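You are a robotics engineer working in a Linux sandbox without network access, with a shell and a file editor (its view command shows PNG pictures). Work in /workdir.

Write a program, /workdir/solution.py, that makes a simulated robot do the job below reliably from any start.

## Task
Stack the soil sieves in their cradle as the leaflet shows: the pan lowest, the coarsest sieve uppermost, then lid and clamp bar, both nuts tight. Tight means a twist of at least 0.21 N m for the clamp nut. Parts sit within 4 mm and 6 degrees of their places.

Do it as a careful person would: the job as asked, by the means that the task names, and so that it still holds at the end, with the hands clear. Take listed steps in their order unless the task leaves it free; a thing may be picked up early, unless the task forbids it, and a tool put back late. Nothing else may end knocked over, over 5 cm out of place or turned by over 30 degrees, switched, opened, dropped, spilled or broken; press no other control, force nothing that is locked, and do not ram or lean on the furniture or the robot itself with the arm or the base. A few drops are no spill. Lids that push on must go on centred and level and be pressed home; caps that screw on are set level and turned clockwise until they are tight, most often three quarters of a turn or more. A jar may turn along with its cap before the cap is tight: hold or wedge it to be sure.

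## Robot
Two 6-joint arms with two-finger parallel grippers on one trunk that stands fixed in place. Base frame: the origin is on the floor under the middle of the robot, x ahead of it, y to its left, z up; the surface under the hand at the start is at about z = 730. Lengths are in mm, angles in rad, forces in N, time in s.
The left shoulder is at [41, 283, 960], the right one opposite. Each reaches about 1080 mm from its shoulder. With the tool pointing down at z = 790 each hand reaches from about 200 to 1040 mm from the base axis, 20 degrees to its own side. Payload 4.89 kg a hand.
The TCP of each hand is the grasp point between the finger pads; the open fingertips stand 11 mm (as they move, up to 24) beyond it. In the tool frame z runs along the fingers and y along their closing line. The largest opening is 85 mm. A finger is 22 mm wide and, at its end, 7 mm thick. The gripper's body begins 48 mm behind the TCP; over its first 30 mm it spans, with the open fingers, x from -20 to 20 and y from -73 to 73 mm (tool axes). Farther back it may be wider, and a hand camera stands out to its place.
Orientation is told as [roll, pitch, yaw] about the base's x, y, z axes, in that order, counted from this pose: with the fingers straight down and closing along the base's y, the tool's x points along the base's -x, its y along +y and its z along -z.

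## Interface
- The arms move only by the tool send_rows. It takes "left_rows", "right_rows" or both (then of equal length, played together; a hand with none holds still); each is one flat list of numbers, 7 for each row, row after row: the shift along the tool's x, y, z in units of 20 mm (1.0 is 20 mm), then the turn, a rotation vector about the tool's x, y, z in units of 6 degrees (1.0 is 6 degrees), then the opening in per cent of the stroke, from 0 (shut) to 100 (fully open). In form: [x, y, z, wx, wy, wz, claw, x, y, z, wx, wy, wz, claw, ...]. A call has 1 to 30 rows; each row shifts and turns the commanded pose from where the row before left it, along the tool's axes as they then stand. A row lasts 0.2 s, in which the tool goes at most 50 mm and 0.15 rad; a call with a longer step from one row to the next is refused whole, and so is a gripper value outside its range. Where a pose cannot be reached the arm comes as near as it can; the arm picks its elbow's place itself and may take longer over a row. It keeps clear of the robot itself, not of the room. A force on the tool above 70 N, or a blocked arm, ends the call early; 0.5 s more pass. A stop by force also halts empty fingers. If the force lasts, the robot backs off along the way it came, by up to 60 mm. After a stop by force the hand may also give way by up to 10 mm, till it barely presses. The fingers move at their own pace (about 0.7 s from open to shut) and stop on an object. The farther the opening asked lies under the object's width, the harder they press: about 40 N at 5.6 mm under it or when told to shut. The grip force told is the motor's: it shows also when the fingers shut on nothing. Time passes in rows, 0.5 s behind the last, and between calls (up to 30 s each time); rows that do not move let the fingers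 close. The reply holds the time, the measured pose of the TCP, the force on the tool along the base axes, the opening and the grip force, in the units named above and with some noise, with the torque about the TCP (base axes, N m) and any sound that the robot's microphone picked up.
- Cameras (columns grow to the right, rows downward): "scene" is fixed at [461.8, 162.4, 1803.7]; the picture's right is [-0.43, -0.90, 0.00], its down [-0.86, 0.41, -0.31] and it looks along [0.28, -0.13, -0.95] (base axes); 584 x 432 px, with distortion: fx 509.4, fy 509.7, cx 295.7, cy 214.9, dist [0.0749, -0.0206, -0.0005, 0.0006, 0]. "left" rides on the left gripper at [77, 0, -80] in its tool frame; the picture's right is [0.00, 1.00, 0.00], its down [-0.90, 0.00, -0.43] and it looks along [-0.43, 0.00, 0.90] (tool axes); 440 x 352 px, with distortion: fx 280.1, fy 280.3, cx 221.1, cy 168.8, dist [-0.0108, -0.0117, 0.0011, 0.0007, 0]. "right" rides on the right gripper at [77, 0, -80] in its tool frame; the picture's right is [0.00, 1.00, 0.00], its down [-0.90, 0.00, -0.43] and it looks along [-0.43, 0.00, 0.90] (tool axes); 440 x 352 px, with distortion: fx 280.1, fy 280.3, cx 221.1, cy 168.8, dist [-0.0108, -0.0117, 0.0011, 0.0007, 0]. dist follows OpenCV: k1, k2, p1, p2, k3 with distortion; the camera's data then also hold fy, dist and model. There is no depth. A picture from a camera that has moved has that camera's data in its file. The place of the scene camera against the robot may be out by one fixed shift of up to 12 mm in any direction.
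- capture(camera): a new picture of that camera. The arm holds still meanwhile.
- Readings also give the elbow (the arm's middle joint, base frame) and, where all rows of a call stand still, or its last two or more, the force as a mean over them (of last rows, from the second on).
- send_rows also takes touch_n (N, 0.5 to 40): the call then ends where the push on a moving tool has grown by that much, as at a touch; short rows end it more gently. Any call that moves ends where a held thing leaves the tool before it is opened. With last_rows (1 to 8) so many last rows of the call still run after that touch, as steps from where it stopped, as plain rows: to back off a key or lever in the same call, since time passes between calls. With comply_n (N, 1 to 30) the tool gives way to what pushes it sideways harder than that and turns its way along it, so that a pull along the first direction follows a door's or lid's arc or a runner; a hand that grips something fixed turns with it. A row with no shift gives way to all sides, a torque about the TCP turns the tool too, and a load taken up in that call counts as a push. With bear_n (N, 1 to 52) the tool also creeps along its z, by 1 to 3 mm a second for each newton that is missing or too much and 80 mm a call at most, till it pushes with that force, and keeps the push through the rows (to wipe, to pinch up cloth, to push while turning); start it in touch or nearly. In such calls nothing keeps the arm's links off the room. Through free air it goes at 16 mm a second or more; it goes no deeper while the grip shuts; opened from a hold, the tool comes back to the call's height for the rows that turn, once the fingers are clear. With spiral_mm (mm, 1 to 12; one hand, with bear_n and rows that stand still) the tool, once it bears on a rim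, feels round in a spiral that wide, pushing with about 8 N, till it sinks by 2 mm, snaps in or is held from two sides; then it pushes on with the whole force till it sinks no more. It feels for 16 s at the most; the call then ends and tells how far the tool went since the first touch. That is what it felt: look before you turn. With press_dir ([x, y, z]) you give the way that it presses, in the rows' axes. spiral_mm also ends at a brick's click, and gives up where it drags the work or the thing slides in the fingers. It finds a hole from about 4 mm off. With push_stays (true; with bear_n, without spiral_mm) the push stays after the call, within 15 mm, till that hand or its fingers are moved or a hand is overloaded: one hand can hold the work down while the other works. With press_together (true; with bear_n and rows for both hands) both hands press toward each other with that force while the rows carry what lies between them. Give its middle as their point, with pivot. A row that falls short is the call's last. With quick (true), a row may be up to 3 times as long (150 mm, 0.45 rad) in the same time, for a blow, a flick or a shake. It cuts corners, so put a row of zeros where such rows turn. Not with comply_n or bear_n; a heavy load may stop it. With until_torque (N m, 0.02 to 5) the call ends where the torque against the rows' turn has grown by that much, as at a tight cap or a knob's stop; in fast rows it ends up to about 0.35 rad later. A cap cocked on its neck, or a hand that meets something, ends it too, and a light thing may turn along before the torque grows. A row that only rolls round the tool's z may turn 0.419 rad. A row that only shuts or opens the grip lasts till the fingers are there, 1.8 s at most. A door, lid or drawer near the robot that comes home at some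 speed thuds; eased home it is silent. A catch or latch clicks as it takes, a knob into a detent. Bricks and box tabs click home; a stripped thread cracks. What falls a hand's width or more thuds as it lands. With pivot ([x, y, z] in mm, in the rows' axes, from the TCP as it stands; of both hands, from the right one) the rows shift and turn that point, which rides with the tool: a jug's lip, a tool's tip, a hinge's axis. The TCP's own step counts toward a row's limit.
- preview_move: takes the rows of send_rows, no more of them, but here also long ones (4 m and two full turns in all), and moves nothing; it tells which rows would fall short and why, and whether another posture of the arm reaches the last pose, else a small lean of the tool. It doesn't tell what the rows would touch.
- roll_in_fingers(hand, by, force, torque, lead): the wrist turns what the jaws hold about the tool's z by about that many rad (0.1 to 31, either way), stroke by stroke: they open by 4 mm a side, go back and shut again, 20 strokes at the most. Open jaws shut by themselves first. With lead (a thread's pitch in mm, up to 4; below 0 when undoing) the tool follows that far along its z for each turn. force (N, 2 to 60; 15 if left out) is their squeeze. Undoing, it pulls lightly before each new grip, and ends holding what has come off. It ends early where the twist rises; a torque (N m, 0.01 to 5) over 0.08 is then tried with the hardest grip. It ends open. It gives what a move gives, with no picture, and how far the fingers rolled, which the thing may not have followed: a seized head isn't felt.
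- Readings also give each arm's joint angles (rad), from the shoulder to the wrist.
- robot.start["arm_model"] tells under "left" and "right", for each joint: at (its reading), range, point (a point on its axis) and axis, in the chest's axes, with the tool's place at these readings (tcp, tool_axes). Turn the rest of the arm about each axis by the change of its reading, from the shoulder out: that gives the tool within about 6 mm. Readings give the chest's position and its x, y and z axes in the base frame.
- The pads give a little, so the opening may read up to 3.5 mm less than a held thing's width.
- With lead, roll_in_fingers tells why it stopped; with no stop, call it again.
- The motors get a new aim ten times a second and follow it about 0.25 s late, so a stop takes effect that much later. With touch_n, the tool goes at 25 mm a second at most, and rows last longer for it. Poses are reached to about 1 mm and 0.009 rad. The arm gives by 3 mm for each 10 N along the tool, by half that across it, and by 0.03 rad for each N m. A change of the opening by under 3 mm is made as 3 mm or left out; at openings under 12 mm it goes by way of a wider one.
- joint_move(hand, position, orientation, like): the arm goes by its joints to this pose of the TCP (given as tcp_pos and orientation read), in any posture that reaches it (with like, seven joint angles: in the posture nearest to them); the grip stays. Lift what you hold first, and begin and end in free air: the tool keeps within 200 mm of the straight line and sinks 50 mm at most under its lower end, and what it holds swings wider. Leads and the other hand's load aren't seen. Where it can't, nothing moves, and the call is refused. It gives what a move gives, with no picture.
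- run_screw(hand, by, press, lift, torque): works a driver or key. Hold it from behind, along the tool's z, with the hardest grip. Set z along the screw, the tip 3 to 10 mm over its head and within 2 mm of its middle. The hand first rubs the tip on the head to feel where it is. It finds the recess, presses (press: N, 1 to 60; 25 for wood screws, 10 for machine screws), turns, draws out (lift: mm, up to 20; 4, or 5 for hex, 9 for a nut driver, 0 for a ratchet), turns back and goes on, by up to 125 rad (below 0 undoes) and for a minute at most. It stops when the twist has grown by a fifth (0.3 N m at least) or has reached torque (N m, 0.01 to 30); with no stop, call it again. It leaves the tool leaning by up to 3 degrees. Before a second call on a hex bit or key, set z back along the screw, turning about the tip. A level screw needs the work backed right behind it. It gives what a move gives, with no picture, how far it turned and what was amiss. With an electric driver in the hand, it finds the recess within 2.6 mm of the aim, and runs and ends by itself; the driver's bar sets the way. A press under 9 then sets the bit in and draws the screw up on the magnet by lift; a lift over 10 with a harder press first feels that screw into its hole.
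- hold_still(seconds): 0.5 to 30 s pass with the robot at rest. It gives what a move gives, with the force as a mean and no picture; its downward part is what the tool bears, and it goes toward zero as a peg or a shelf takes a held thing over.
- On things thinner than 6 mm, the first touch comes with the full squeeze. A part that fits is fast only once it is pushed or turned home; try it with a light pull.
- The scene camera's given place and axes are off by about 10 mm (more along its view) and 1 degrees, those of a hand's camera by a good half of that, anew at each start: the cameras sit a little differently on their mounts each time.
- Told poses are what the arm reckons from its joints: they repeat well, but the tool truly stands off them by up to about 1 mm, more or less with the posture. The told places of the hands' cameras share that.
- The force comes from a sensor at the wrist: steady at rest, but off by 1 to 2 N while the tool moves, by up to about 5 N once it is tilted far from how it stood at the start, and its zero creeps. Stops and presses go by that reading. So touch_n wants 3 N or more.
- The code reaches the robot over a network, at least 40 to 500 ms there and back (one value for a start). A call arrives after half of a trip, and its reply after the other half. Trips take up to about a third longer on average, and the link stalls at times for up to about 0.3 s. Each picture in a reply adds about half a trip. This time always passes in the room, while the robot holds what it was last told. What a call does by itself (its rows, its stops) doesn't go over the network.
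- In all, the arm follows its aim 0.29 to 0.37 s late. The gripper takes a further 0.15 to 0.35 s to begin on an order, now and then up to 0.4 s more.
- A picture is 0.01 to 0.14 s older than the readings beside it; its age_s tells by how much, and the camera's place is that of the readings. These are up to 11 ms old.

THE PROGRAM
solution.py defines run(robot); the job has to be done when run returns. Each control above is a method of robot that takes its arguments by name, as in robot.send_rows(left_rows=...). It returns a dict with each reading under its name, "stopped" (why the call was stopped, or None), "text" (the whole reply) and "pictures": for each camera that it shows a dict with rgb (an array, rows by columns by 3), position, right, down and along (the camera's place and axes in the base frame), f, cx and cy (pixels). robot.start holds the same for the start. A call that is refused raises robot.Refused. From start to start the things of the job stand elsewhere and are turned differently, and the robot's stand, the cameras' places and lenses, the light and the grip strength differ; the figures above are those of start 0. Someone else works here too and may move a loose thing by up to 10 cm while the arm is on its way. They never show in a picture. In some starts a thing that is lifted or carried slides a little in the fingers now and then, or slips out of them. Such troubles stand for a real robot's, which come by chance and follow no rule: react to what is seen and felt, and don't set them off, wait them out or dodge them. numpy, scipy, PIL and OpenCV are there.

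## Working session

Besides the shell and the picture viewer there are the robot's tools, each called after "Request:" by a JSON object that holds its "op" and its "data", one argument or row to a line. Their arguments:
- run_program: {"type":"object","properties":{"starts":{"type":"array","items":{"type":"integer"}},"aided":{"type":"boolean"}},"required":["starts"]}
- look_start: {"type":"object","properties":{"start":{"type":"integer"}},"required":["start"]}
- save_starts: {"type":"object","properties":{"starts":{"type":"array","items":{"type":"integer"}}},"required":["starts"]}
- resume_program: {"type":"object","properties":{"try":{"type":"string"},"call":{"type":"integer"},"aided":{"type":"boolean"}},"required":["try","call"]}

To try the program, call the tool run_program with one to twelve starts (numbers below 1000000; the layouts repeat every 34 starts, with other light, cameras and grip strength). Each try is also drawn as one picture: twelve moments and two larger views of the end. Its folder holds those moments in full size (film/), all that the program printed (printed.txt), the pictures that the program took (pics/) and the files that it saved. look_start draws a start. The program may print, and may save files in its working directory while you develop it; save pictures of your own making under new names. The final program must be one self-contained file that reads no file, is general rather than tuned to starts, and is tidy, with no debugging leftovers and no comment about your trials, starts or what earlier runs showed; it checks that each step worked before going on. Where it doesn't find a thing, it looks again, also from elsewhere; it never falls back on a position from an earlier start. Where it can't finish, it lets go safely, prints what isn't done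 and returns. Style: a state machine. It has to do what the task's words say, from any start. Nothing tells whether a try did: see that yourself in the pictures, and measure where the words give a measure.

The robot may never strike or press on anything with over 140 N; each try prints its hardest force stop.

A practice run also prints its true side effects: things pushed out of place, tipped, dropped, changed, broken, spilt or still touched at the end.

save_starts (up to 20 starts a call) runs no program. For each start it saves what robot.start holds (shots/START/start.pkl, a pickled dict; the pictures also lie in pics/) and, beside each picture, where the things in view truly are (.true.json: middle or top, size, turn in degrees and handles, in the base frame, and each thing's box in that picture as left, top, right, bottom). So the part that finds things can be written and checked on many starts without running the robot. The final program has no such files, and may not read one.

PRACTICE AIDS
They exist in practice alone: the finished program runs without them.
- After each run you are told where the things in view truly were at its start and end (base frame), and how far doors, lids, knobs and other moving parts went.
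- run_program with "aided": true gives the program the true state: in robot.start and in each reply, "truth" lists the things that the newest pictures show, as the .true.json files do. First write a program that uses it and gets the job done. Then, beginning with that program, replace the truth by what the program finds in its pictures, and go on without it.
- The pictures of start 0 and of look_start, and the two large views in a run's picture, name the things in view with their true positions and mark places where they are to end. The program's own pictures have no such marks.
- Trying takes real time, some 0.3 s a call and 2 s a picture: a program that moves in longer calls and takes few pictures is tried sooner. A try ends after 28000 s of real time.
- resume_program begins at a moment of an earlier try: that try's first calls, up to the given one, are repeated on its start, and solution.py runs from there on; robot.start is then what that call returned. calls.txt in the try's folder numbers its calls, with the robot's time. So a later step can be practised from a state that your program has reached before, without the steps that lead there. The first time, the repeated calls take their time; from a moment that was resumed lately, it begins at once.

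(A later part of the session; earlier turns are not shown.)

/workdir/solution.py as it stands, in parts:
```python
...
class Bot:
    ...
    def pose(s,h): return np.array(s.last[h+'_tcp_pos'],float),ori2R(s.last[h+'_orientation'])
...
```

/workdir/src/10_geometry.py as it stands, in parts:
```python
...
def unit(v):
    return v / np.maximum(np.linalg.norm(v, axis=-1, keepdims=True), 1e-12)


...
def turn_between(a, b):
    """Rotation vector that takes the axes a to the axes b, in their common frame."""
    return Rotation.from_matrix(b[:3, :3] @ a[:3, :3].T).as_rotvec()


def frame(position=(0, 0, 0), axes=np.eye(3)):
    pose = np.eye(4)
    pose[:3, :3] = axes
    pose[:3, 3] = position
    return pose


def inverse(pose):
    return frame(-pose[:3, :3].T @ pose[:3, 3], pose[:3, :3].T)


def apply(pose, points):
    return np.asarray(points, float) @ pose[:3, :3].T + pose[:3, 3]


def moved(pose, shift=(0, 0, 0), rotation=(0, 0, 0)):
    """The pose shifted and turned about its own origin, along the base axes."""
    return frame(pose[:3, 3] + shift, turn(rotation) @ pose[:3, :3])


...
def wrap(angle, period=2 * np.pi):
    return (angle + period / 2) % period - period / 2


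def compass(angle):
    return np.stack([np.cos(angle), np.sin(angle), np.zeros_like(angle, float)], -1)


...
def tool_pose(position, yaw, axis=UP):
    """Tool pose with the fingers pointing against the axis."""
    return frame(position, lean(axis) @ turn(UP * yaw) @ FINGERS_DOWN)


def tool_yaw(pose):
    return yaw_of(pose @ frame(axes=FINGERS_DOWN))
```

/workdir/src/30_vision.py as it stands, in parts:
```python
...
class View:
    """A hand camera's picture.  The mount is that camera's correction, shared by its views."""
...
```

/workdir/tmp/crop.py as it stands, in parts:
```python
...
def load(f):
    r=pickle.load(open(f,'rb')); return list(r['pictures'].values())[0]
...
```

View /workdir/tmp/a.png

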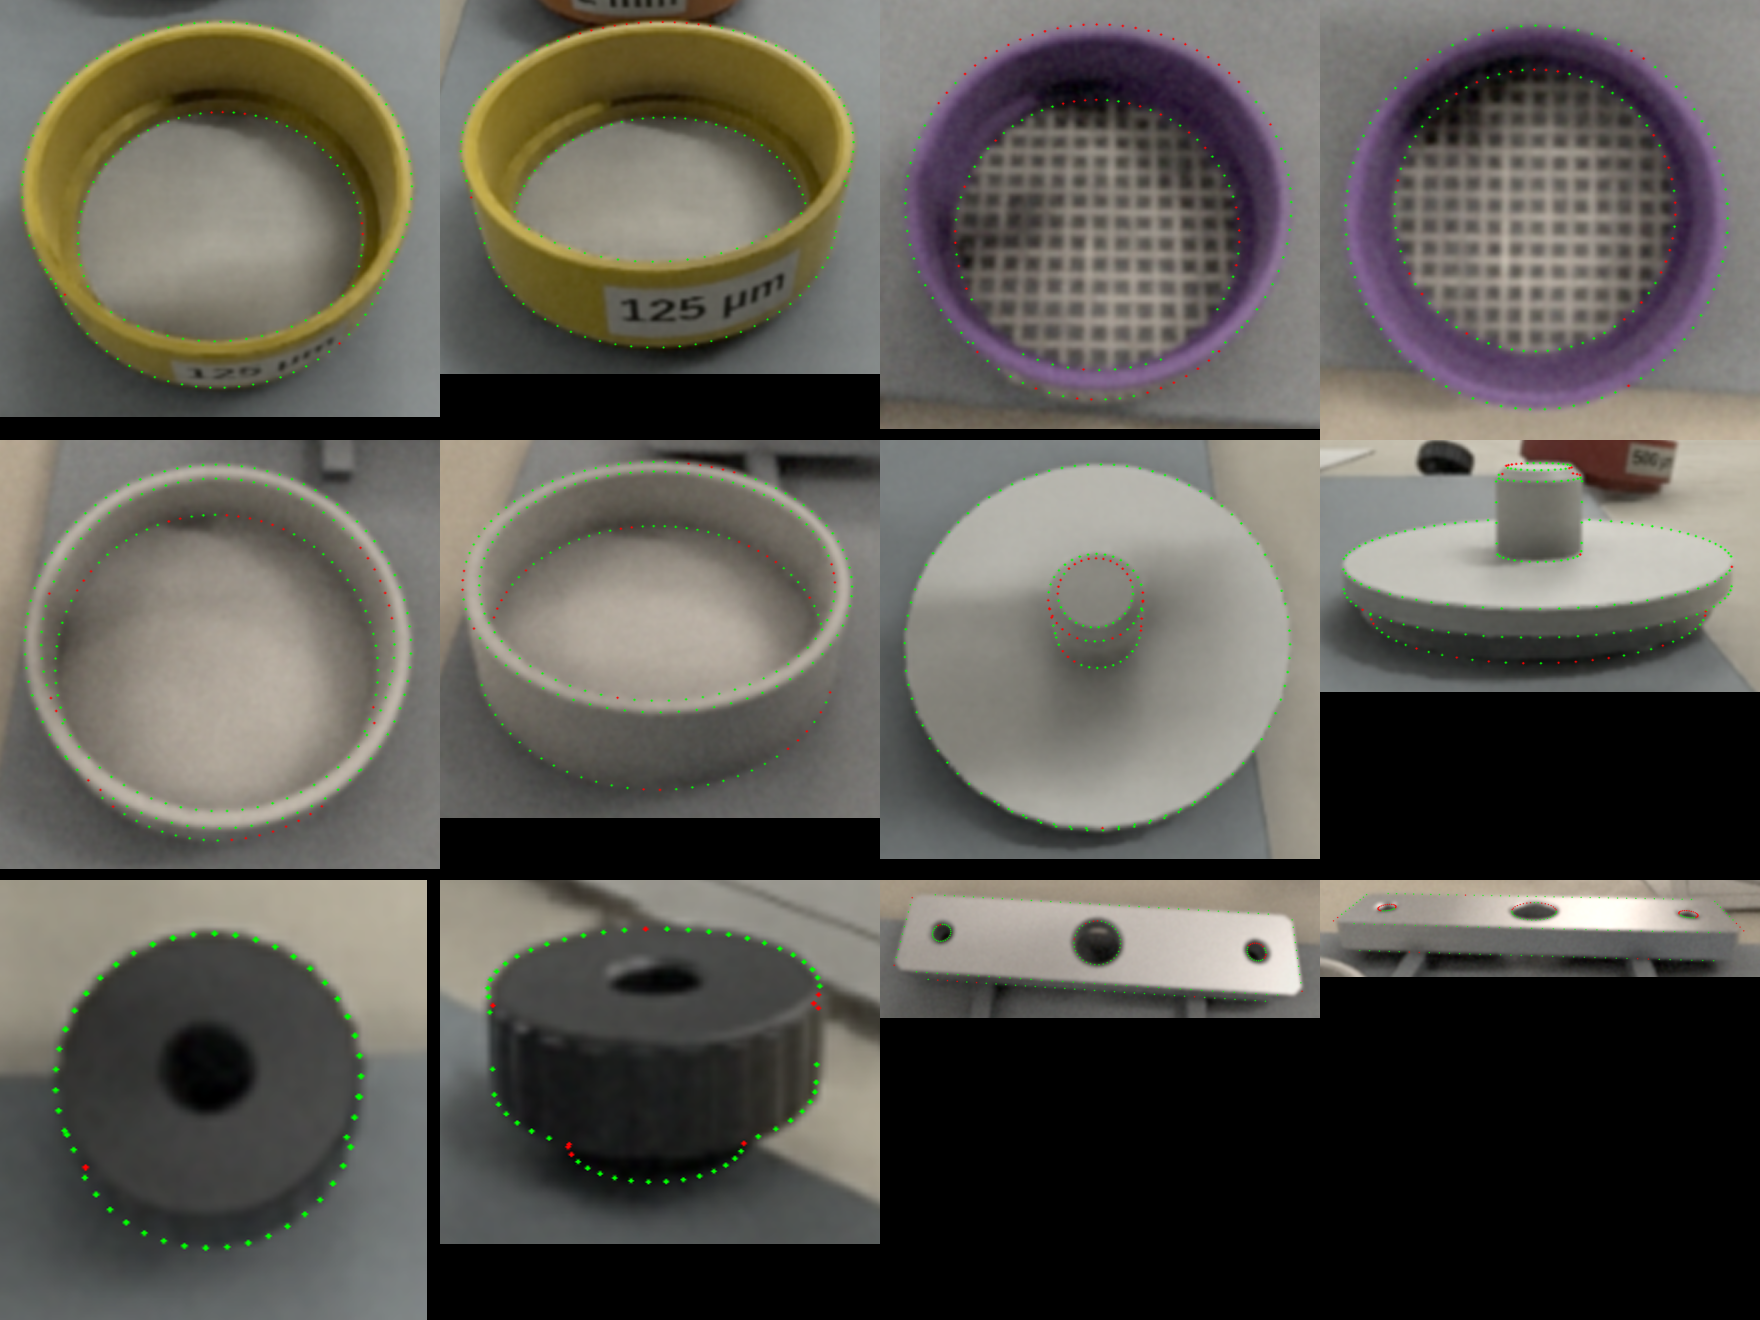

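```bash
cd /workdir && cat > tmp/lay.py <<'E'
import json,numpy as np,pickle
import matplotlib
E
cat > tmp/lay.py <<'E'
import json,numpy as np,pickle,cv2
def things(s):
    T={}
    for c in ['scene','left','right']:
        for t in json.load(open(f'/workdir/shots/{s}/pics/000_{c}.true.json'))['things']: T[(t['name'],tuple(t['centre']))]=t
    return list(T.values())
def stretch(p,side):
    w=np.array([p[0]-60,p[1]-420*side]); r=np.sqrt(w@w-134**2)
    return np.hypot(r-100,p[2]+242-960)
if __name__=='__main__':
  ims=[]
  for s in range(24):
    T=things(s); c=[t for t in T if t['name']=='sieve cradle'][0]
    a=np.radians(c['yaw']); P=[np.array(c['centre'][:2])+k*66*np.array([np.cos(a),np.sin(a)]) for k in(-1,1)]
    far=[(t['name'],round(min(stretch([*t['centre'][:2],770],k) for k in(1,-1)))) for t in T if 'board' not in t['name'] and 'cradle' not in t['name'] and 'leaf' not in t['name']]
    st=pickle.load(open(f'shots/{s}/start.pkl','rb'))
    print(s,c['centre'][:2],c['yaw'],'L/R',[round(stretch([*c['centre'][:2],965],k)) for k in(1,-1)],'posts',[round(min(stretch([*p,945],k) for k in(1,-1))) for p in P],[f for f in far if f[1]>790],[(t['centre'],t['size'],t['yaw']) for t in T if 'leaf' in t['name']],st['left_tcp_pos'],st['right_tcp_pos'])
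    im=np.full((270,480,3),255,np.uint8); f=lambda x,y:(int(240-y*.4),int(270-(x-550)*.4))
    for t in sorted(T,key=lambda t:-t['size'][0]):
        col=dict(yellow=(0,200,220),blue=(255,0,0),red=(0,0,255),green=(0,160,0),orange=(0,128,255),purple=(160,0,160)).get(t['name'].split()[0],(90,90,90))
        x,y=t['centre'][:2]; a=np.radians(t['yaw']); u=np.array([np.cos(a),np.sin(a)]); v=u[::-1]*(-1,1)
        if t['size'][0]==t['size'][1]: cv2.circle(im,f(x,y),int(t['size'][0]*.2),col,1,cv2.LINE_AA)
        else:
            sx,sy=t['size'][:2]
            if 'board' in t['name']: sx,sy=sy,sx
            cv2.polylines(im,[np.array([f(*(np.array([x,y])+i*u*sx/2+j*v*sy/2)) for i,j in((1,1),(1,-1),(-1,-1),(-1,1))])],True,col,1,cv2.LINE_AA)
    cv2.putText(im,str(s),(5,20),0,.6,(0,0,0)); cv2.circle(im,f(770,0),2,(0,0,255),-1); ims.append(im)
  cv2.imwrite('tmp/a.png',np.vstack([np.hstack(ims[i:i+4]) for i in range(0,24,4)]))
E
python3 tmp/lay.py
```

```text
0 [777.0, -43.0] -81.0 L/R [783, 741] posts [736, 717] [('clamp nut', 795), ('clamp nut', 806)] [] [552.0, 217.4, 1042.4] [612.7, -247.4, 1068.6]
1 [860.0, -37.0] 51.0 L/R [848, 815] posts [752, 855] [('clamp nut', 805), ('clamp nut', 802)] [] [585.3, 272.9, 1009.7] [701.9, -287.7, 1028.6]
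2 [822.0, 55.0] -171.0 L/R [775, 826] posts [822, 717] [('red soil sieve', 815), ('clamp bar', 828)] [] [662.5, 290.2, 1071.4] [405.8, -583.0, 1111.7]
3 [763.0, -48.0] 139.0 L/R [774, 727] posts [746, 700] [] [] [673.1, 340.2, 1015.7] [510.3, -231.8, 1054.8]
4 [874.0, -2.0] -5.0 L/R [844, 842] posts [779, 892] [] [] [562.6, 227.9, 1086.2] [617.3, -156.7, 985.0]
5 [780.0, 39.0] -114.0 L/R [746, 783] posts [737, 725] [] [] [562.1, 364.6, 1066.0] [642.7, -191.1, 1079.6]
6 [877.0, -58.0] -125.0 L/R [873, 822] posts [871, 762] [('clamp nut', 818)] [] [608.7, 382.6, 1058.0] [662.3, -291.0, 979.6]
7 [874.0, 6.0] 25.0 L/R [840, 846] posts [776, 876] [] [] [568.4, 250.8, 1082.7] [580.2, -174.9, 1006.8]
8 [801.0, -93.0] -120.0 L/R [829, 741] posts [787, 684] [('clamp bar', 834), ('clamp nut', 835), ('clamp nut', 809)] [] [623.2, 248.2, 1023.2] [608.0, -208.8, 1006.8]
9 [869.0, 48.0] 145.0 L/R [818, 861] posts [876, 750] [('clamp nut', 794)] [] [695.7, 399.4, 1061.2] [539.8, -152.0, 1022.3]
10 [742.0, -82.0] -142.0 L/R [776, 695] posts [750, 626] [('clamp nut', 792)] [] [640.1, 242.4, 1050.4] [529.0, -184.0, 1027.6]
11 [833.0, -50.0] -97.0 L/R [832, 786] posts [802, 748] [('clamp nut', 795)] [] [673.8, 389.2, 1083.2] [578.8, -162.6, 994.2]
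12 [743.0, -51.0] 100.0 L/R [760, 709] posts [685, 710] [('clamp bar', 794)] [] [723.8, 337.0, 1007.4] [609.4, -286.1, 1063.1]
13 [736.0, -72.0] 156.0 L/R [766, 694] posts [728, 649] [] [] [628.8, 334.0, 1070.2] [402.1, -601.4, 1008.5]
14 [883.0, -64.0] 104.0 L/R [881, 824] posts [811, 831] [] [] [601.0, 279.7, 1008.7] [571.2, -289.7, 996.7]
15 [794.0, -138.0] 120.0 L/R [849, 719] posts [724, 705] [('clamp bar', 812)] [] [578.8, 159.9, 994.7] [662.2, -313.6, 1011.8]
16 [777.0, 108.0] 65.0 L/R [714, 818] posts [709, 712] [] [] [565.4, 429.0, 1084.4] [662.5, -189.7, 1005.5]
17 [865.0, -98.0] 93.0 L/R [883, 796] posts [772, 813] [('clamp nut', 792)] [] [616.1, 220.1, 1045.6] [591.2, -298.8, 1009.4]
18 [919.0, 45.0] -116.0 L/R [864, 902] posts [863, 845] [('clamp bar', 807)] [] [635.2, 377.5, 1059.3] [587.3, -168.2, 1056.7]
19 [811.0, -95.0] 113.0 L/R [838, 749] posts [745, 746] [] [] [521.6, 204.8, 1082.0] [675.4, -257.3, 999.3]
20 [770.0, 30.0] -98.0 L/R [741, 771] posts [715, 725] [('clamp nut', 806)] [] [478.0, 351.1, 1085.6] [543.5, -138.0, 1046.2]
21 [835.0, -36.0] -55.0 L/R [827, 794] posts [763, 800] [('clamp bar', 847), ('clamp nut', 792), ('clamp nut', 791)] [] [511.1, 229.9, 1028.6] [520.5, -207.7, 979.3]
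22 [748.0, -39.0] 69.0 L/R [758, 719] posts [665, 740] [('clamp nut', 807)] [] [681.9, 360.5, 984.7] [561.2, -257.0, 1039.9]
23 [885.0, -137.0] 65.0 L/R [920, 801] posts [752, 841] [('clamp bar', 830), ('clamp nut', 834), ('clamp nut', 810)] [] [535.7, 164.8, 1003.7] [536.0, -283.5, 1071.1]
```

View /workdir/tmp/a.png

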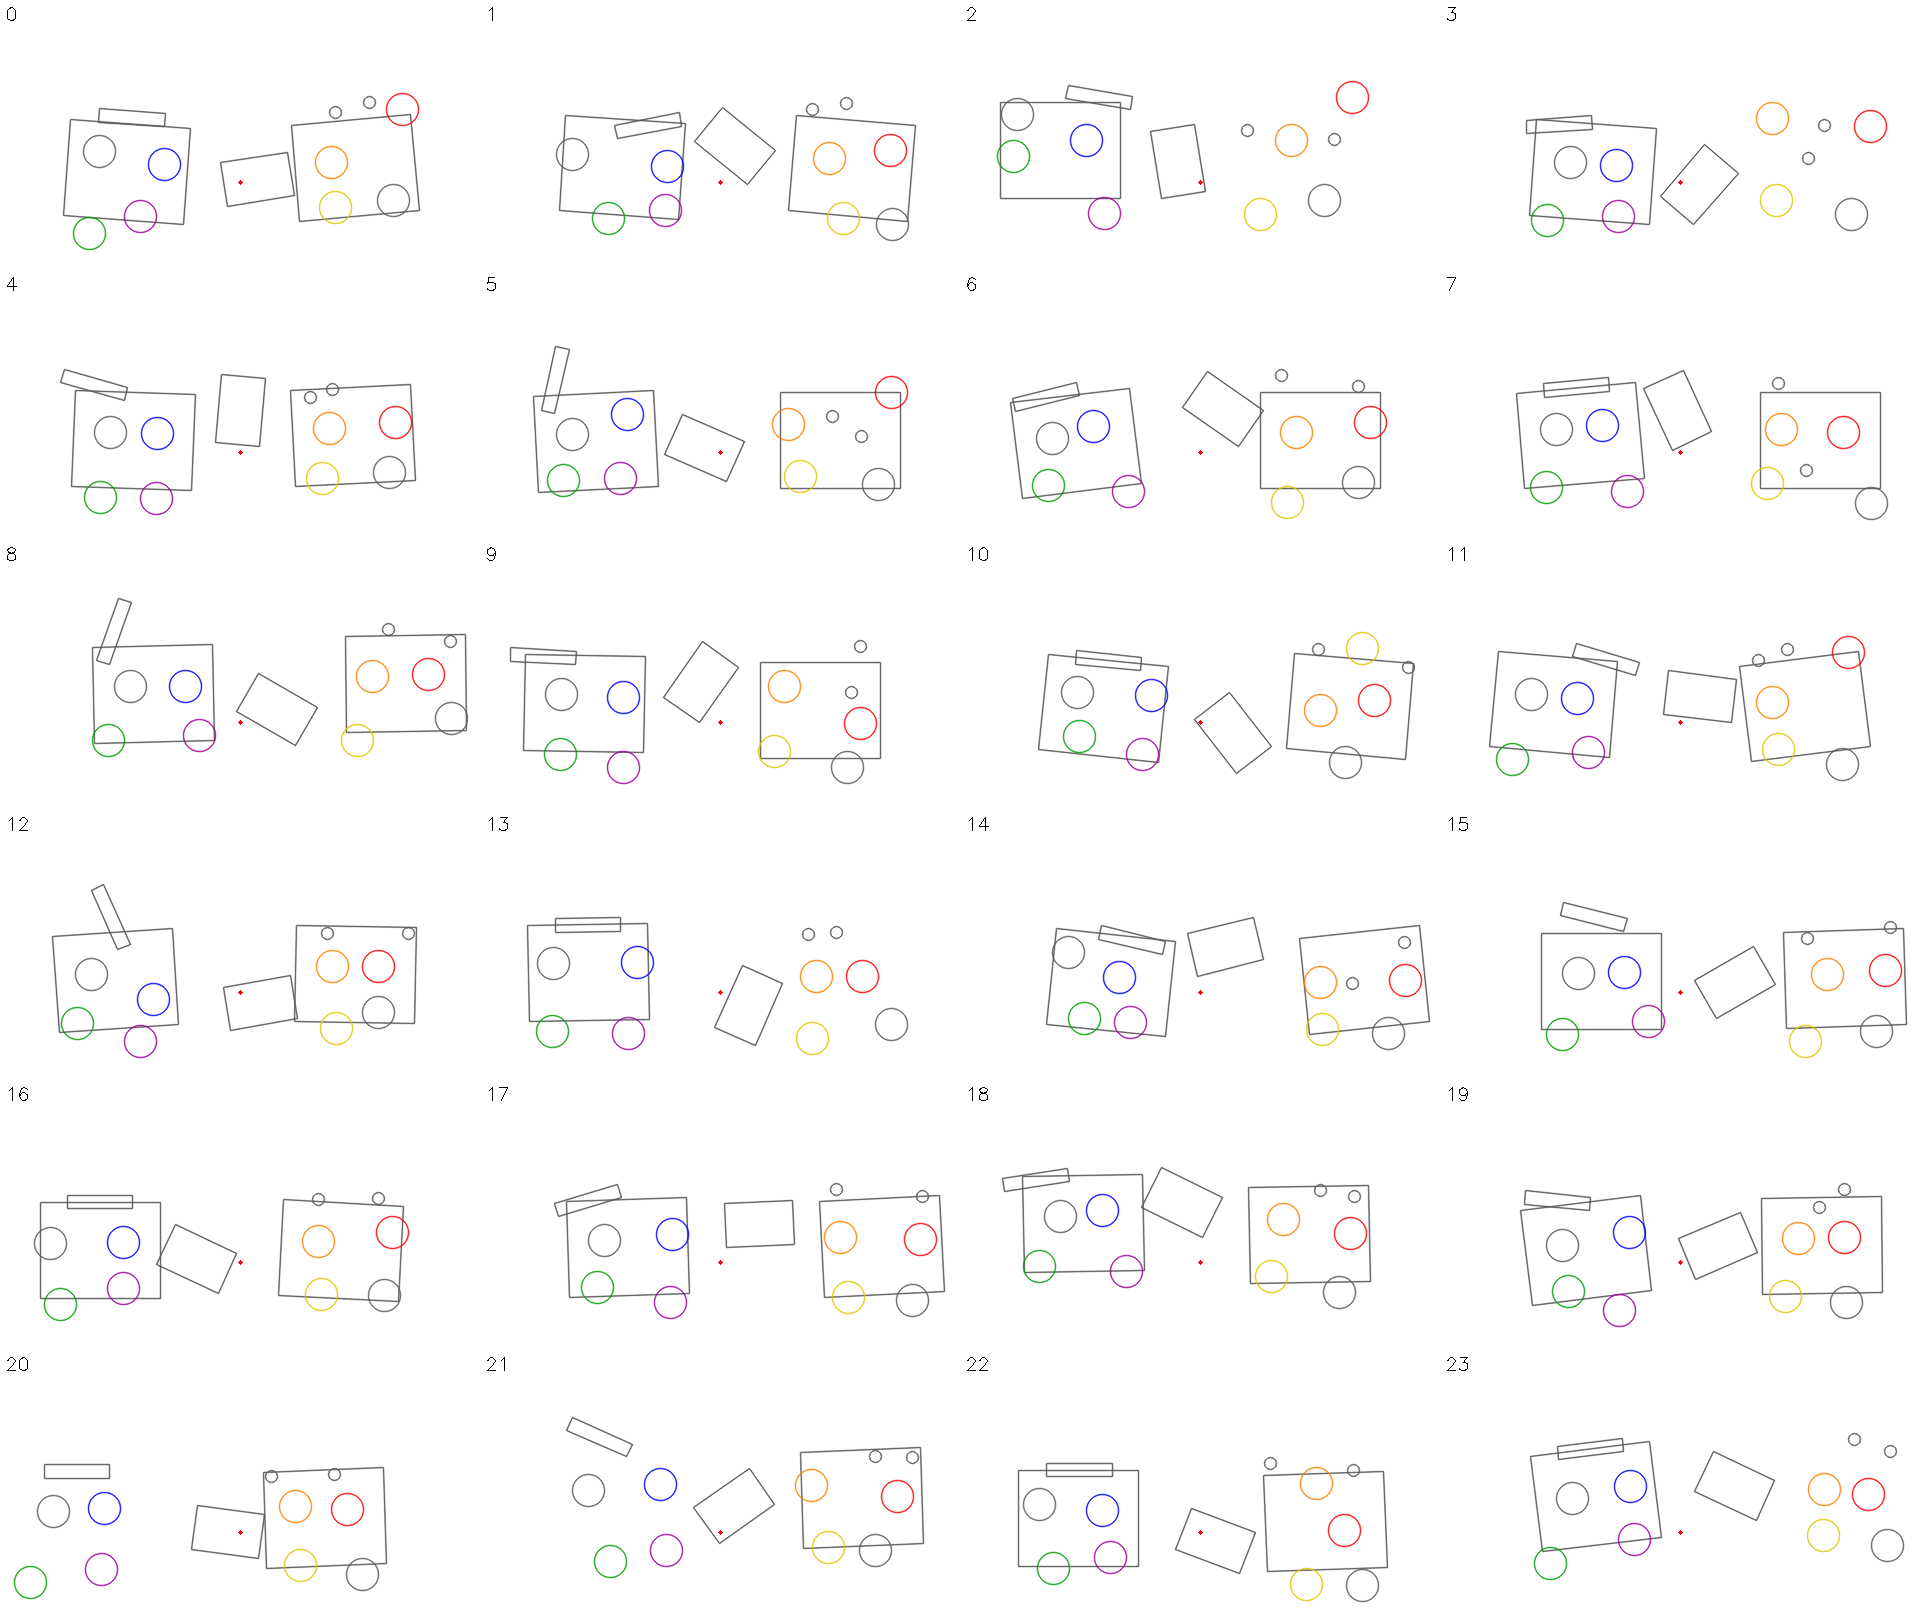

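```bash
cd /workdir && cat > src/50_arm.py <<'E'


# -------------------------------------------------------------------- arms

STROKE = 85.0


class Arm:
    """One arm: its readings, its reach, and moves between poses in the base frame."""

    def __init__(self, robot, side):
        self.robot, self.side = robot, side
        self.mount = np.eye(4)
        self.claw = 100.0
        self.read(robot.start)
        self.aim = self.pose
        self.measure(robot.start)

    def measure(self, start):
        """Take the lengths of the links from the arm's model."""
        model = start["arm_model"][self.side]
        chest = frame(start["chest position"], np.array(start["chest axes"]).T)
        base, _, _, elbow, wrist, _, flange = apply(chest, model["point"])
        hinge = np.array(model["axis"][1])
        along = np.array(model["tool_axes"][2])
        tcp = apply(chest, model["tcp"])
        centre = flange + along * ((apply(chest, model["point"][5]) - flange) @ along)
        upper = elbow - base
        self.base = base
        self.hand_length = float(np.linalg.norm(centre - tcp))
        self.offset = float((centre - base) @ hinge)
        self.link = float((centre - wrist) @ unit(np.cross(along, hinge)))
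        self.full_stretch = float(np.linalg.norm(upper - hinge * (upper @ hinge)) + np.linalg.norm(wrist - elbow))

    def read(self, reply):
        get = lambda name: np.array(reply[f"{self.side}_{name}"], float)
        self.pose = frame(get("tcp_pos"), Rotation.from_euler("xyz", get("orientation")).as_matrix() @ FINGERS_DOWN)
        self.force, self.moment = get("ft_force"), get("moment")
        self.opening = float(get("grip_width"))
        self.squeeze = float(get("grasp_force"))
        self.reply = reply

    def heading(self, pose):
        """Compass direction in which the arm stretches to this pose."""
        centre = pose[:3, 3] - pose[:3, 2] * self.hand_length - self.base
        return float(np.arctan2(centre[1], centre[0]) - np.arcsin(self.offset / max(np.hypot(*centre[:2]), 200)))

    def slack(self, pose):
        """How much farther than this pose the arm could stretch."""
        hinge = compass(np.array(self.heading(pose) + np.pi / 2))
        wrist = (pose[:3, 3] - pose[:3, 2] * self.hand_length - hinge * self.offset
                 - self.link * unit(np.cross(pose[:3, 2], hinge)))
        return self.full_stretch - float(np.linalg.norm(wrist - self.base))

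    def twist(self, pose):
        """The wrist's turn at this pose, zero with the camera toward the shoulder."""
        return wrap(tool_yaw(pose) - self.heading(pose))

    def path(self, start, goal, pace, turn_pace=0.13):
        """Poses on the straight way to the goal; the wrist never turns through its stop."""
        yaws = [self.heading(p) + self.twist(p) for p in (start, goal)]
        count = int(np.ceil(max(np.linalg.norm(goal[:3, 3] - start[:3, 3]) / pace,
                                np.hypot(np.linalg.norm(goal[:3, 2] - start[:3, 2]), yaws[1] - yaws[0]) / turn_pace,
                                1e-3)))
        return [tool_pose(start[:3, 3] * (1 - s) + goal[:3, 3] * s, yaws[0] * (1 - s) + yaws[1] * s,
                          -unit(start[:3, 2] * (1 - s) + goal[:3, 2] * s))
                for s in np.arange(1, count + 1) / count]

    def play(self, poses, **options):
        """Send the rows that lead through the poses.  True where the call ran to its end."""
        rows = []
        for before, after in zip([self.aim] + poses, poses):
            step = inverse(before) @ after
            rows += [*step[:3, 3] / 20, *turn_between(np.eye(4), step) / np.radians(6), self.claw]
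        self.read(self.robot.send_rows(**{f"{self.side}_rows": [float(v) for v in rows]}, **options))
        self.aim = poses[-1]
        astray = (np.linalg.norm(self.pose[:3, 3] - self.aim[:3, 3]) > 4
                  or np.linalg.norm(turn_between(self.pose, self.aim)) > 0.03)
        if self.reply["stopped"] or astray:
            self.aim = self.pose
        return not self.reply["stopped"] and not astray

    def go(self, *goals, pace=45.0, **options):
        """Move through the goals in straight lines.  True where the last one was reached."""
        poses = [self.aim]
        for goal in goals:
            poses += self.path(poses[-1], goal, pace)
        return all(self.play(poses[k:k + 30], **options) for k in range(1, len(poses), 30))

    def grip(self, opening):
        self.claw = float(np.clip(100 * opening / STROKE, 0, 100))
        self.play([self.aim])
        return self.opening

    def rest(self, seconds=0.5):
        self.read(self.robot.hold_still(seconds=seconds))

    def look(self):
        picture = self.robot.capture(camera=self.side)["pictures"][self.side]
        return View(picture, self.mount, self.pose, self.opening)
E
cat > tmp/exp_head.py <<'E'

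import pickle
np.set_printoptions(precision=2,suppress=True,linewidth=160)
def st(a,msg=''):
    print('%-14s %s t=%.1f pos %s aimerr %s rot %s F %s M %s w %.1f g %.1f stop %s'%(msg,a.side[0],a.reply['clock'],a.pose[:3,3],a.pose[:3,3]-a.aim[:3,3],turn_between(a.aim,a.pose)*1000,a.force,a.moment,a.opening,a.squeeze,a.reply['stopped']))
def extra(a):
    print('    |',' | '.join(l for l in a.reply['text'].split('\n') if not l.startswith(('left_','right_','chest','clock'))))
NCAP=[0]
def snap(a,name):
    r=a.robot.capture(camera=a.side); NCAP[0]+=1; r['tool']=a.pose; r['opening']=a.opening
    pickle.dump(r,open('cap_%03d_%s.pkl'%(NCAP[0],name),'wb'))
def tr(a,*names):
    for t in a.robot.capture(camera='scene')['truth']:
        if any(n in t['name'] for n in names): print('    truth',t['name'],t['centre'],t['yaw'],t['tilt'],t['foot_top_z'])
def P(x,y,z,yaw=0,axis=UP): return tool_pose(np.array([x,y,z],float),yaw,unit(np.array(axis,float)))
E
cat > tmp/mk.sh <<'E'
#!/bin/bash
cd /workdir; cat src/10*.py src/20*.py src/30*.py src/50*.py tmp/exp_head.py $1 > solution.py; python3 -c "import ast;ast.parse(open('solution.py').read())"
E
chmod +x tmp/mk.sh
cat > tmp/e1.py <<'E'
def run(robot):
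    L,R=Arm(robot,'left'),Arm(robot,'right')
    for a in (L,R): print(a.base,a.hand_length,a.offset,a.link,a.full_stretch,a.slack(a.pose),a.heading(a.pose),a.twist(a.pose))
    L.go(P(550,380,1050)); st(L)
    c=np.array([776.3,-42.5,0]); yaw=np.radians(-81.4); u=compass(np.array(yaw)); v=compass(np.array(yaw+np.pi/2))
    print(robot.preview_move(right_rows=[-20,0,0,0,0,0,100]))
    # grip ring wall on the near side
    g=c-v*43.4
    R.grip(24); st(R,'open')
    ty=yaw+np.pi
    R.go(P(*(g-v*40)[:2],1000,ty)); st(R)
    R.go(P(*(g-v*40)[:2],800,ty),P(*g[:2],785,ty)); st(R)
    snap(R,'ring')
    R.go(P(*g[:2],755,ty),pace=5,touch_n=4); st(R,'touch'); extra(R)
    R.rest(); st(R)
    R.go(moved(R.aim,UP*2)); st(R,'up')
    R.grip(0); st(R,'shut'); extra(R)
    snap(R,'ring')
    for k in range(5):
        R.go(moved(R.aim,(-4,0,0)),pace=2); st(R,'drag')
    tr(R,'cradle')
    for k in range(3):
        R.go(moved(R.aim,(-20,12,0)),pace=5); st(R,'drag')
    tr(R,'cradle')
    for k in range(4):
        R.go(moved(R.aim,(0,0,0),UP*-0.15),pace=5); st(R,'turn')
    tr(R,'cradle')
    R.grip(24); st(R,'open')
    R.go(moved(R.aim,UP*30)); 
    R.go(moved(R.aim,-R.aim[:3,1]*0+UP*220)); st(R)
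    tr(R,'cradle')
E
tmp/mk.sh tmp/e1.py
```

```text
(no output)
```

Request:
{"op": "run_program", "data": {
  "starts": [0],
  "aided": true
}}

```text
start 0: the program ran to its end; ended at 34 s after 30 calls; force stops 0; side effects: none; picture: runs/006_start0/film.png
truly, at the start (base frame, mm): sieve cradle middle [777.0, -43.0, 827.0], turned -81.0 degrees; sieve pan middle [847.0, 352.0, 749.0], turned -67.0 degrees; yellow soil sieve middle [706.0, -238.0, 752.0], turned -76.0 degrees; blue soil sieve middle [814.0, 190.0, 752.0], turned 5.0 degrees; red soil sieve middle [951.0, -406.0, 750.0], turned 134.0 degrees; green soil sieve middle [641.0, 376.0, 750.0], turned -49.0 degrees; orange soil sieve middle [820.0, -228.0, 752.0], turned -93.0 degrees; purple soil sieve middle [684.0, 250.0, 752.0], turned -91.0 degrees; sieve lid middle [725.0, -384.0, 752.0], turned 106.0 degrees; clamp bar middle [931.0, 270.0, 751.0], turned -94.0 degrees; clamp nut middle [945.0, -238.0, 746.0], turned 154.0 degrees; clamp nut middle [969.0, -324.0, 742.0], turned -122.0 degrees; clamp board middle [805.0, -288.0, 734.0], turned -85.0 degrees; sieve board middle [795.0, 282.0, 737.0], turned -94.0 degrees
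truly, at the end (base frame, mm): sieve cradle middle [752.0, -42.0, 827.0], turned -82.0 degrees; sieve pan middle [847.0, 352.0, 749.0], turned -67.0 degrees; blue soil sieve middle [814.0, 190.0, 752.0], turned 5.0 degrees; red soil sieve middle [951.0, -406.0, 750.0], turned 134.0 degrees; green soil sieve middle [641.0, 376.0, 750.0], turned -49.0 degrees; orange soil sieve middle [820.0, -228.0, 752.0], turned -93.0 degrees; purple soil sieve middle [684.0, 250.0, 752.0], turned -91.0 degrees; clamp bar middle [931.0, 270.0, 751.0], turned -94.0 degrees; clamp nut middle [945.0, -238.0, 746.0], turned 154.0 degrees; clamp nut middle [969.0, -324.0, 742.0], turned -122.0 degrees; sieve board middle [795.0, 282.0, 737.0], turned -94.0 degrees; clamp board middle [805.0, -288.0, 734.0], turned -85.0 degrees
0.1 0.4] rot [  2.64 -10.73  -5.03] F [8.7 0.5 0.1] M [ 0.13 -0.22 -0.01] w 6.6 g 39.8 stop None
drag           r t=16.8 pos [729.2 -49.5 768.5] aimerr [ 3.3 -0.2  0.3] rot [  1.95 -12.85  -5.03] F [10.   0.8 -0.2] M [ 0.05 -0.24 -0.02] w 6.6 g 39.9 stop None
drag           r t=18.0 pos [724.5 -50.  768.8] aimerr [ 2.6 -0.7  0.6] rot [  1.95 -12.85  -5.03] F [ 9.3 -0.6  0.1] M [ 0.04 -0.18 -0.03] w 6.6 g 40.0 stop None
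drag           r t=19.1 pos [720.2 -49.9 769.1] aimerr [ 2.3 -0.6  0.9] rot [ -0.04 -13.15  -7.01] F [10.  -0.8 -0.2] M [ 0.16 -0.17 -0.06] w 6.6 g 39.9 stop None
drag           r t=20.2 pos [716.3 -49.8 769.2] aimerr [ 2.4 -0.5  1. ] rot [ -0.04 -13.15  -7.01] F [10.3 -0.4  0.6] M [ 0.03 -0.2  -0.06] w 6.6 g 40.2 stop None
    truth sieve cradle [759.0, -44.0, 827.0] -82.0 0 [730.0, 925.0]
drag           r t=21.9 pos [693.  -37.4 767.5] aimerr [0. 0. 0.] rot [0. 0. 0.] F [ 0.  -0.4 -0.2] M [0.08 0.01 0.  ] w 0.0 g 31.9 stop stopped in row 5 (right hand): the held thing left the tool; the commanded pose is now the measured one
drag           r t=23.6 pos [673.  -25.7 767.1] aimerr [ 0.  -0.3 -0.4] rot [-0.3   1.98  0.  ] F [-0.3 -0.2 -0.3] M [ 0.04 -0.01  0.01] w 0.0 g 32.5 stop None
drag           r t=25.3 pos [653.1 -12.5 767.9] aimerr [0.1 0.9 0.4] rot [-0.3   1.98  0.  ] F [ 0.1 -0.4 -0.2] M [ 0.06  0.01 -0.01] w 0.0 g 32.2 stop None
    truth sieve cradle [752.0, -42.0, 827.0] -82.0 0 [730.0, 925.0]
turn           r t=26.6 pos [653.1 -12.5 767.8] aimerr [0.1 0.9 0.3] rot [ 0.  2. -1.] F [ 0.  -0.3 -0.3] M [0.06 0.   0.  ] w 0.0 g 32.2 stop None
turn           r t=27.7 pos [653.1 -12.5 767.8] aimerr [0.1 0.9 0.3] rot [0.3  1.98 1.  ] F [ 0.  -0.5 -0.3] M [ 0.09 -0.01 -0.02] w 0.0 g 32.4 stop None
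turn           r t=28.8 pos [653.  -12.4 767.8] aimerr [0.  1.  0.3] rot [0.59 1.91 1.  ] F [ 0.1 -0.1 -0.3] M [0.03 0.   0.01] w 0.0 g 32.1 stop None
turn           r t=30.0 pos [653.  -12.4 767.8] aimerr [0.  1.  0.3] rot [0.87 1.8  2.  ] F [-0.1 -0.3 -0.2] M [ 0.05  0.   -0.01] w 0.0 g 32.6 stop None
    truth sieve cradle [752.0, -42.0, 827.0] -82.0 0 [730.0, 925.0]
open           r t=31.6 pos [653.  -12.4 767.8] aimerr [0.  1.  0.3] rot [0.87 1.8  2.  ] F [-0.2 -0.4 -0.1] M [ 0.06 -0.02 -0.02] w 24.1 g 0.0 stop None
               r t=34.2 pos [ 652.6  -12.9 1018.2] aimerr [-0.4  0.5  0.7] rot [0.87 1.8  2.  ] F [-0.2 -0.1 -0.7] M [ 0.03 -0.04  0.  ] w 24.1 g 0.1 stop None
    truth sieve cradle [752.0, -42.0, 827.0] -82.0 0 [730.0, 925.0]
```

```bash
cd /workdir && head -16 runs/006_start0/printed.txt | cut -c1-700
```

```text
[ 60.1 419.9 960.1] 242.01349724313764 -134.0023743008872 99.9966170991758 816.9883508109122 289.968428413193 -0.13574545920008307 0.13774545920008308
[  60.1 -420.1  960.1] 241.97359140137718 133.97460875758156 100.06456240798344 816.9866710646538 236.1543811517397 0.06938225097470144 -0.06938225097470152
               l t=1.5 pos [ 549.8  380.3 1049.7] aimerr [-0.2  0.3 -0.3] rot [-5. -0.  2.] F [-0.1 -0.4  0.6] M [ 0.03 -0.05 -0.02] w 85.0 g 0.0 stop None
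{'stopped': None, 'text': 'right hand would fall short: row 1 (row 1: joint 3 at its end (1 is at the shoulder); short by 121.0 mm and 0.0 rad; no clear posture reaches the last pose from here)', 'right hand would fall short': 'row 1 (row 1: joint 3 at its end (1 is at the shoulder); short by 121.0 mm and 0.0 rad; no clear posture reaches the last pose from here)', 'truth': [{'name': 'sieve cradle', 'centre': [777.0, -43.0, 827.0], 'size': [170.0, 110.0, 195.0], 'yaw': -81.0, 'tilt': 0, 'foot_top_z': [730.0, 925.0]}, {'name': 'sieve pan', 'centre': [847.0, 352.0, 749.0], 'size': [80.0, 80.0, 22.0], 'yaw': -67.0, 'tilt': 0, 'foot_top_z': [738.0, 760.0]}, {'name': 'yellow soil sieve', 'centre'
open           r t=3.5 pos [ 612.7 -247.3 1068.5] aimerr [ 0.   0.1 -0.1] rot [0. 0. 0.] F [-0.2  0.  -0.2] M [ 0.02 -0.02 -0.02] w 24.1 g 0.0 stop None
               r t=7.0 pos [693.4 -54.9 999.8] aimerr [-0.44  0.07 -0.2 ] rot [-4.65 -2.72 -3.89] F [-0.1 -0.3 -0.3] M [ 0.04 -0.01  0.  ] w 24.1 g 0.0 stop None
               r t=9.0 pos [732.7 -49.3 784.9] aimerr [-0.69 -0.31 -0.1 ] rot [1.22 5.24 3.11] F [-0.4 -0.2  0.1] M [ 0.04 -0.03 -0.02] w 24.1 g 0.0 stop None
touch          r t=11.0 pos [733.9 -49.3 766.2] aimerr [0. 0. 0.] rot [0. 0. 0.] F [-0.3 -0.5  0.4] M [0.06 0.02 0.01] w 23.4 g 0.0 stop stopped in row 6 (right hand): the force on the tool changed by as much as was asked; the commanded pose now lies on the row's line, as far along as the tool got
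    | right joints allow a turn about the tool's z of: [4.363, -1.571] | stopped in row 6 (right hand): the force on the tool changed by as much as was asked; the commanded pose now lies on the row's line, as far along as the tool got
               r t=12.0 pos [733.8 -49.3 766.2] aimerr [-0.1  0.   0. ] rot [-0.31  1.98  0.  ] F [-0.1 -0.6 -0.1] M [ 0.09 -0.01  0.02] w 24.1 g 0.4 stop None
up             r t=12.9 pos [733.1 -48.7 768.3] aimerr [-0.8  0.6  0.1] rot [-0.31  1.98  0.  ] F [-0.2 -0.3 -0.4] M [ 0.06 -0.02  0.  ] w 24.1 g 0.1 stop None
shut           r t=14.5 pos [733.9 -49.1 768.5] aimerr [0.  0.2 0.3] rot [ 0. -0. -5.] F [-0.6 -0.4  0.1] M [ 0.01 -0.11 -0.03] w 6.6 g 39.7 stop None
    | right joints allow a turn about the tool's z of: [4.363, -1.571]
drag           r t=15.7 pos [732.2 -49.2 768.6] aimerr [2.3 0.1 0.4] rot [  2.64 -10.73  -5.03] F [8.7 0.5 0.1] M [ 0.13 -0.22 -0.01] w 6.6 g 39.8 stop None
drag           r t=16.8 pos [729.2 -49.5 768.5] aimerr [ 3.3 -0.2  0.3] rot [  1.95 -12.85  -5.03] F [10.   0.8 -0.2] M [ 0.05 -0.24 -0.02] w 6.6 g 39.9 stop None
drag           r t=18.0 pos [724.5 -50.  768.8] aimerr [ 2.6 -0.7  0.6] rot [  1.95 -12.85  -5.03] F [ 9.3 -0.6  0.1] M [ 0.04 -0.18 -0.03] w 6.6 g 40.0 stop None
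```

```bash
cd /workdir && cat > tmp/e2.py <<'E'
def run(robot):
    L,R=Arm(robot,'left'),Arm(robot,'right')
    t=[t for t in robot.start['truth'] if 'cradle' in t['name']][0]
    c=np.array(t['centre']); u=compass(np.radians(np.array(t['yaw'])))
    post=min((c+k*66*u for k in(-1,1)),key=lambda p:p[0]); post[2]=730+52
    A,B=(L,R) if post[1]>0 else (R,L)
    B.go(P(500,420*(1 if B is L else -1),1050))
    th=np.radians(48); ax=np.array([-np.sin(th),0,np.cos(th)])
    g=tool_pose(post-ax*-14,0,ax)
    A.grip(50)
    A.go(moved(g,(-90,0,200)),moved(g,(-90,0,40))); st(A); snap(A,'post')
    A.go(g,pace=8,touch_n=5); st(A,'at'); snap(A,'post')
    A.grip(0); st(A,'shut'); snap(A,'post')
    for k in range(7):
        A.go(moved(A.aim,(-20,0,0)),pace=4); st(A,'drag'); tr(A,'cradle')
    A.grip(50); st(A,'open')
    A.go(moved(A.aim,(-70,0,40))); st(A)
    A.go(moved(A.aim,(-30,0,150))); st(A)
    tr(A,'cradle')
E
tmp/mk.sh tmp/e2.py
```

```text
(no output)
```

Request:
{"op": "run_program", "data": {
  "starts": [14],
  "aided": true
}}

```text
start 14: the program ran to its end; ended at 33 s after 26 calls; force stops 0; side effects: none; picture: runs/007_start14/film.png
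truly, at the start (base frame, mm): sieve cradle middle [883.0, -64.0, 827.0], turned 104.0 degrees; sieve pan middle [869.0, 329.0, 749.0], turned -128.0 degrees; yellow soil sieve middle [677.0, -305.0, 752.0], turned 90.0 degrees; blue soil sieve middle [807.0, 202.0, 752.0], turned 76.0 degrees; red soil sieve middle [798.0, -513.0, 752.0], turned 143.0 degrees; green soil sieve middle [705.0, 289.0, 752.0], turned -79.0 degrees; orange soil sieve middle [795.0, -302.0, 752.0], turned -170.0 degrees; purple soil sieve middle [693.0, 174.0, 752.0], turned -99.0 degrees; sieve lid middle [666.0, -472.0, 752.0], turned 177.0 degrees; clamp bar middle [899.0, 170.0, 751.0], turned -104.0 degrees; clamp nut middle [791.0, -382.0, 746.0], turned 34.0 degrees; clamp nut middle [893.0, -512.0, 746.0], turned -102.0 degrees; sieve board middle [793.0, 222.0, 737.0], turned -96.0 degrees; clamp board middle [800.0, -411.0, 734.0], turned -84.0 degrees
truly, at the end (base frame, mm): sieve cradle middle [796.0, -41.0, 827.0], turned 142.0 degrees; sieve pan middle [869.0, 329.0, 749.0], turned -128.0 degrees; yellow soil sieve middle [677.0, -305.0, 752.0], turned 90.0 degrees; blue soil sieve middle [807.0, 202.0, 752.0], turned 76.0 degrees; red soil sieve middle [798.0, -513.0, 752.0], turned 143.0 degrees; green soil sieve middle [705.0, 289.0, 752.0], turned -79.0 degrees; orange soil sieve middle [795.0, -302.0, 752.0], turned -170.0 degrees; purple soil sieve middle [693.0, 174.0, 752.0], turned -99.0 degrees; sieve lid middle [666.0, -472.0, 752.0], turned 177.0 degrees; clamp bar middle [899.0, 170.0, 751.0], turned -104.0 degrees; clamp nut middle [791.0, -382.0, 746.0], turned 34.0 degrees; clamp nut middle [893.0, -512.0, 746.0], turned -102.0 degrees; sieve board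 middle [793.0, 222.0, 737.0], turned -96.0 degrees; clamp board middle [800.0, -411.0, 734.0], turned -84.0 degrees
] rot [ 3.34 -0.25  1.72] F [-0.3 -1.4  3. ] M [0.15 0.3  0.16] w 50.4 g 0.0 stop None
at             l t=11.2 pos [855.9  -0.4 790.9] aimerr [-0.73 -0.44 -0.47] rot [3.35 1.75 1.71] F [-0.6 -1.5  3.3] M [0.15 0.29 0.17] w 50.4 g 0.1 stop None
shut           l t=13.1 pos [855.7   0.  790.7] aimerr [-0.93 -0.04 -0.67] rot [4.69 1.75 3.2 ] F [-0.6  0.8  3.3] M [0.13 0.3  0.17] w 7.6 g 30.8 stop None
drag           l t=15.3 pos [837.    0.3 789.1] aimerr [ 0.37  0.26 -2.27] rot [2.68 1.76 4.97] F [ 3.3 -0.4  2.9] M [0.05 0.26 0.12] w 8.0 g 31.1 stop None
    truth sieve cradle [874.0, -62.0, 827.0] 110.0 0 [730.0, 925.0]
drag           l t=17.4 pos [816.3  -0.8 788.3] aimerr [-0.33 -0.84 -3.07] rot [2.02 5.76 1.22] F [ 2.7 -2.7  2.4] M [0.04 0.38 0.08] w 8.0 g 30.7 stop None
    truth sieve cradle [863.0, -60.0, 827.0] 117.0 0 [730.0, 925.0]
drag           l t=19.5 pos [796.3  -1.2 787.7] aimerr [-0.33 -1.24 -3.67] rot [ 2.03  6.76 -0.78] F [ 1.8 -3.2  1.8] M [0.07 0.4  0.03] w 8.0 g 30.3 stop None
    truth sieve cradle [851.0, -57.0, 827.0] 123.0 0 [730.0, 925.0]
drag           l t=21.5 pos [776.2  -0.9 787.4] aimerr [0. 0. 0.] rot [0. 0. 0.] F [ 3.9 -3.3  1.7] M [0.17 0.45 0.06] w 8.0 g 30.3 stop None
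    truth sieve cradle [838.0, -53.0, 827.0] 129.0 0 [730.0, 925.0]
drag           l t=23.6 pos [756.3  -0.9 787.2] aimerr [ 0.1  0.  -0.2] rot [-0.01 -2.    0.  ] F [ 4.6 -4.   2. ] M [0.15 0.4  0.11] w 7.6 g 30.6 stop None
    truth sieve cradle [825.0, -49.0, 827.0] 134.0 0 [730.0, 925.0]
drag           l t=25.7 pos [737.1  -0.2 787.6] aimerr [0.9 0.7 0.2] rot [-0.01 -2.    3.  ] F [ 3.9 -2.6  2.2] M [0.09 0.35 0.09] w 7.6 g 31.2 stop None
    truth sieve cradle [809.0, -44.0, 827.0] 138.0 0 [730.0, 925.0]
drag           l t=27.8 pos [717.5  -0.6 787.5] aimerr [1.3 0.3 0.1] rot [-0.01 -2.    2.  ] F [ 4.  -2.5  2.3] M [0.19 0.39 0.17] w 7.6 g 30.9 stop None
    truth sieve cradle [794.0, -41.0, 827.0] 142.0 0 [730.0, 925.0]
open           l t=29.7 pos [716.2  -0.7 789.9] aimerr [0.  0.2 2.5] rot [ -5.38 -11.99   2.07] F [-0.2 -0.6  3.1] M [0.08 0.3  0.08] w 50.0 g 0.1 stop None
               l t=30.9 pos [645.7  -0.  829.1] aimerr [-0.5  0.9  1.7] rot [ -6.72 -11.99   0.59] F [-0.3 -1.5  2.7] M [0.19 0.26 0.15] w 49.6 g 0.0 stop None
               l t=32.5 pos [614.4   0.6 979. ] aimerr [-1.8  1.5  1.6] rot [-3.39 -8.99 -0.7 ] F [-0.5 -0.9  2.6] M [0.11 0.22 0.1 ] w 50.0 g 0.0 stop None
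    truth sieve cradle [796.0, -41.0, 827.0] 142.0 0 [730.0, 925.0]
```

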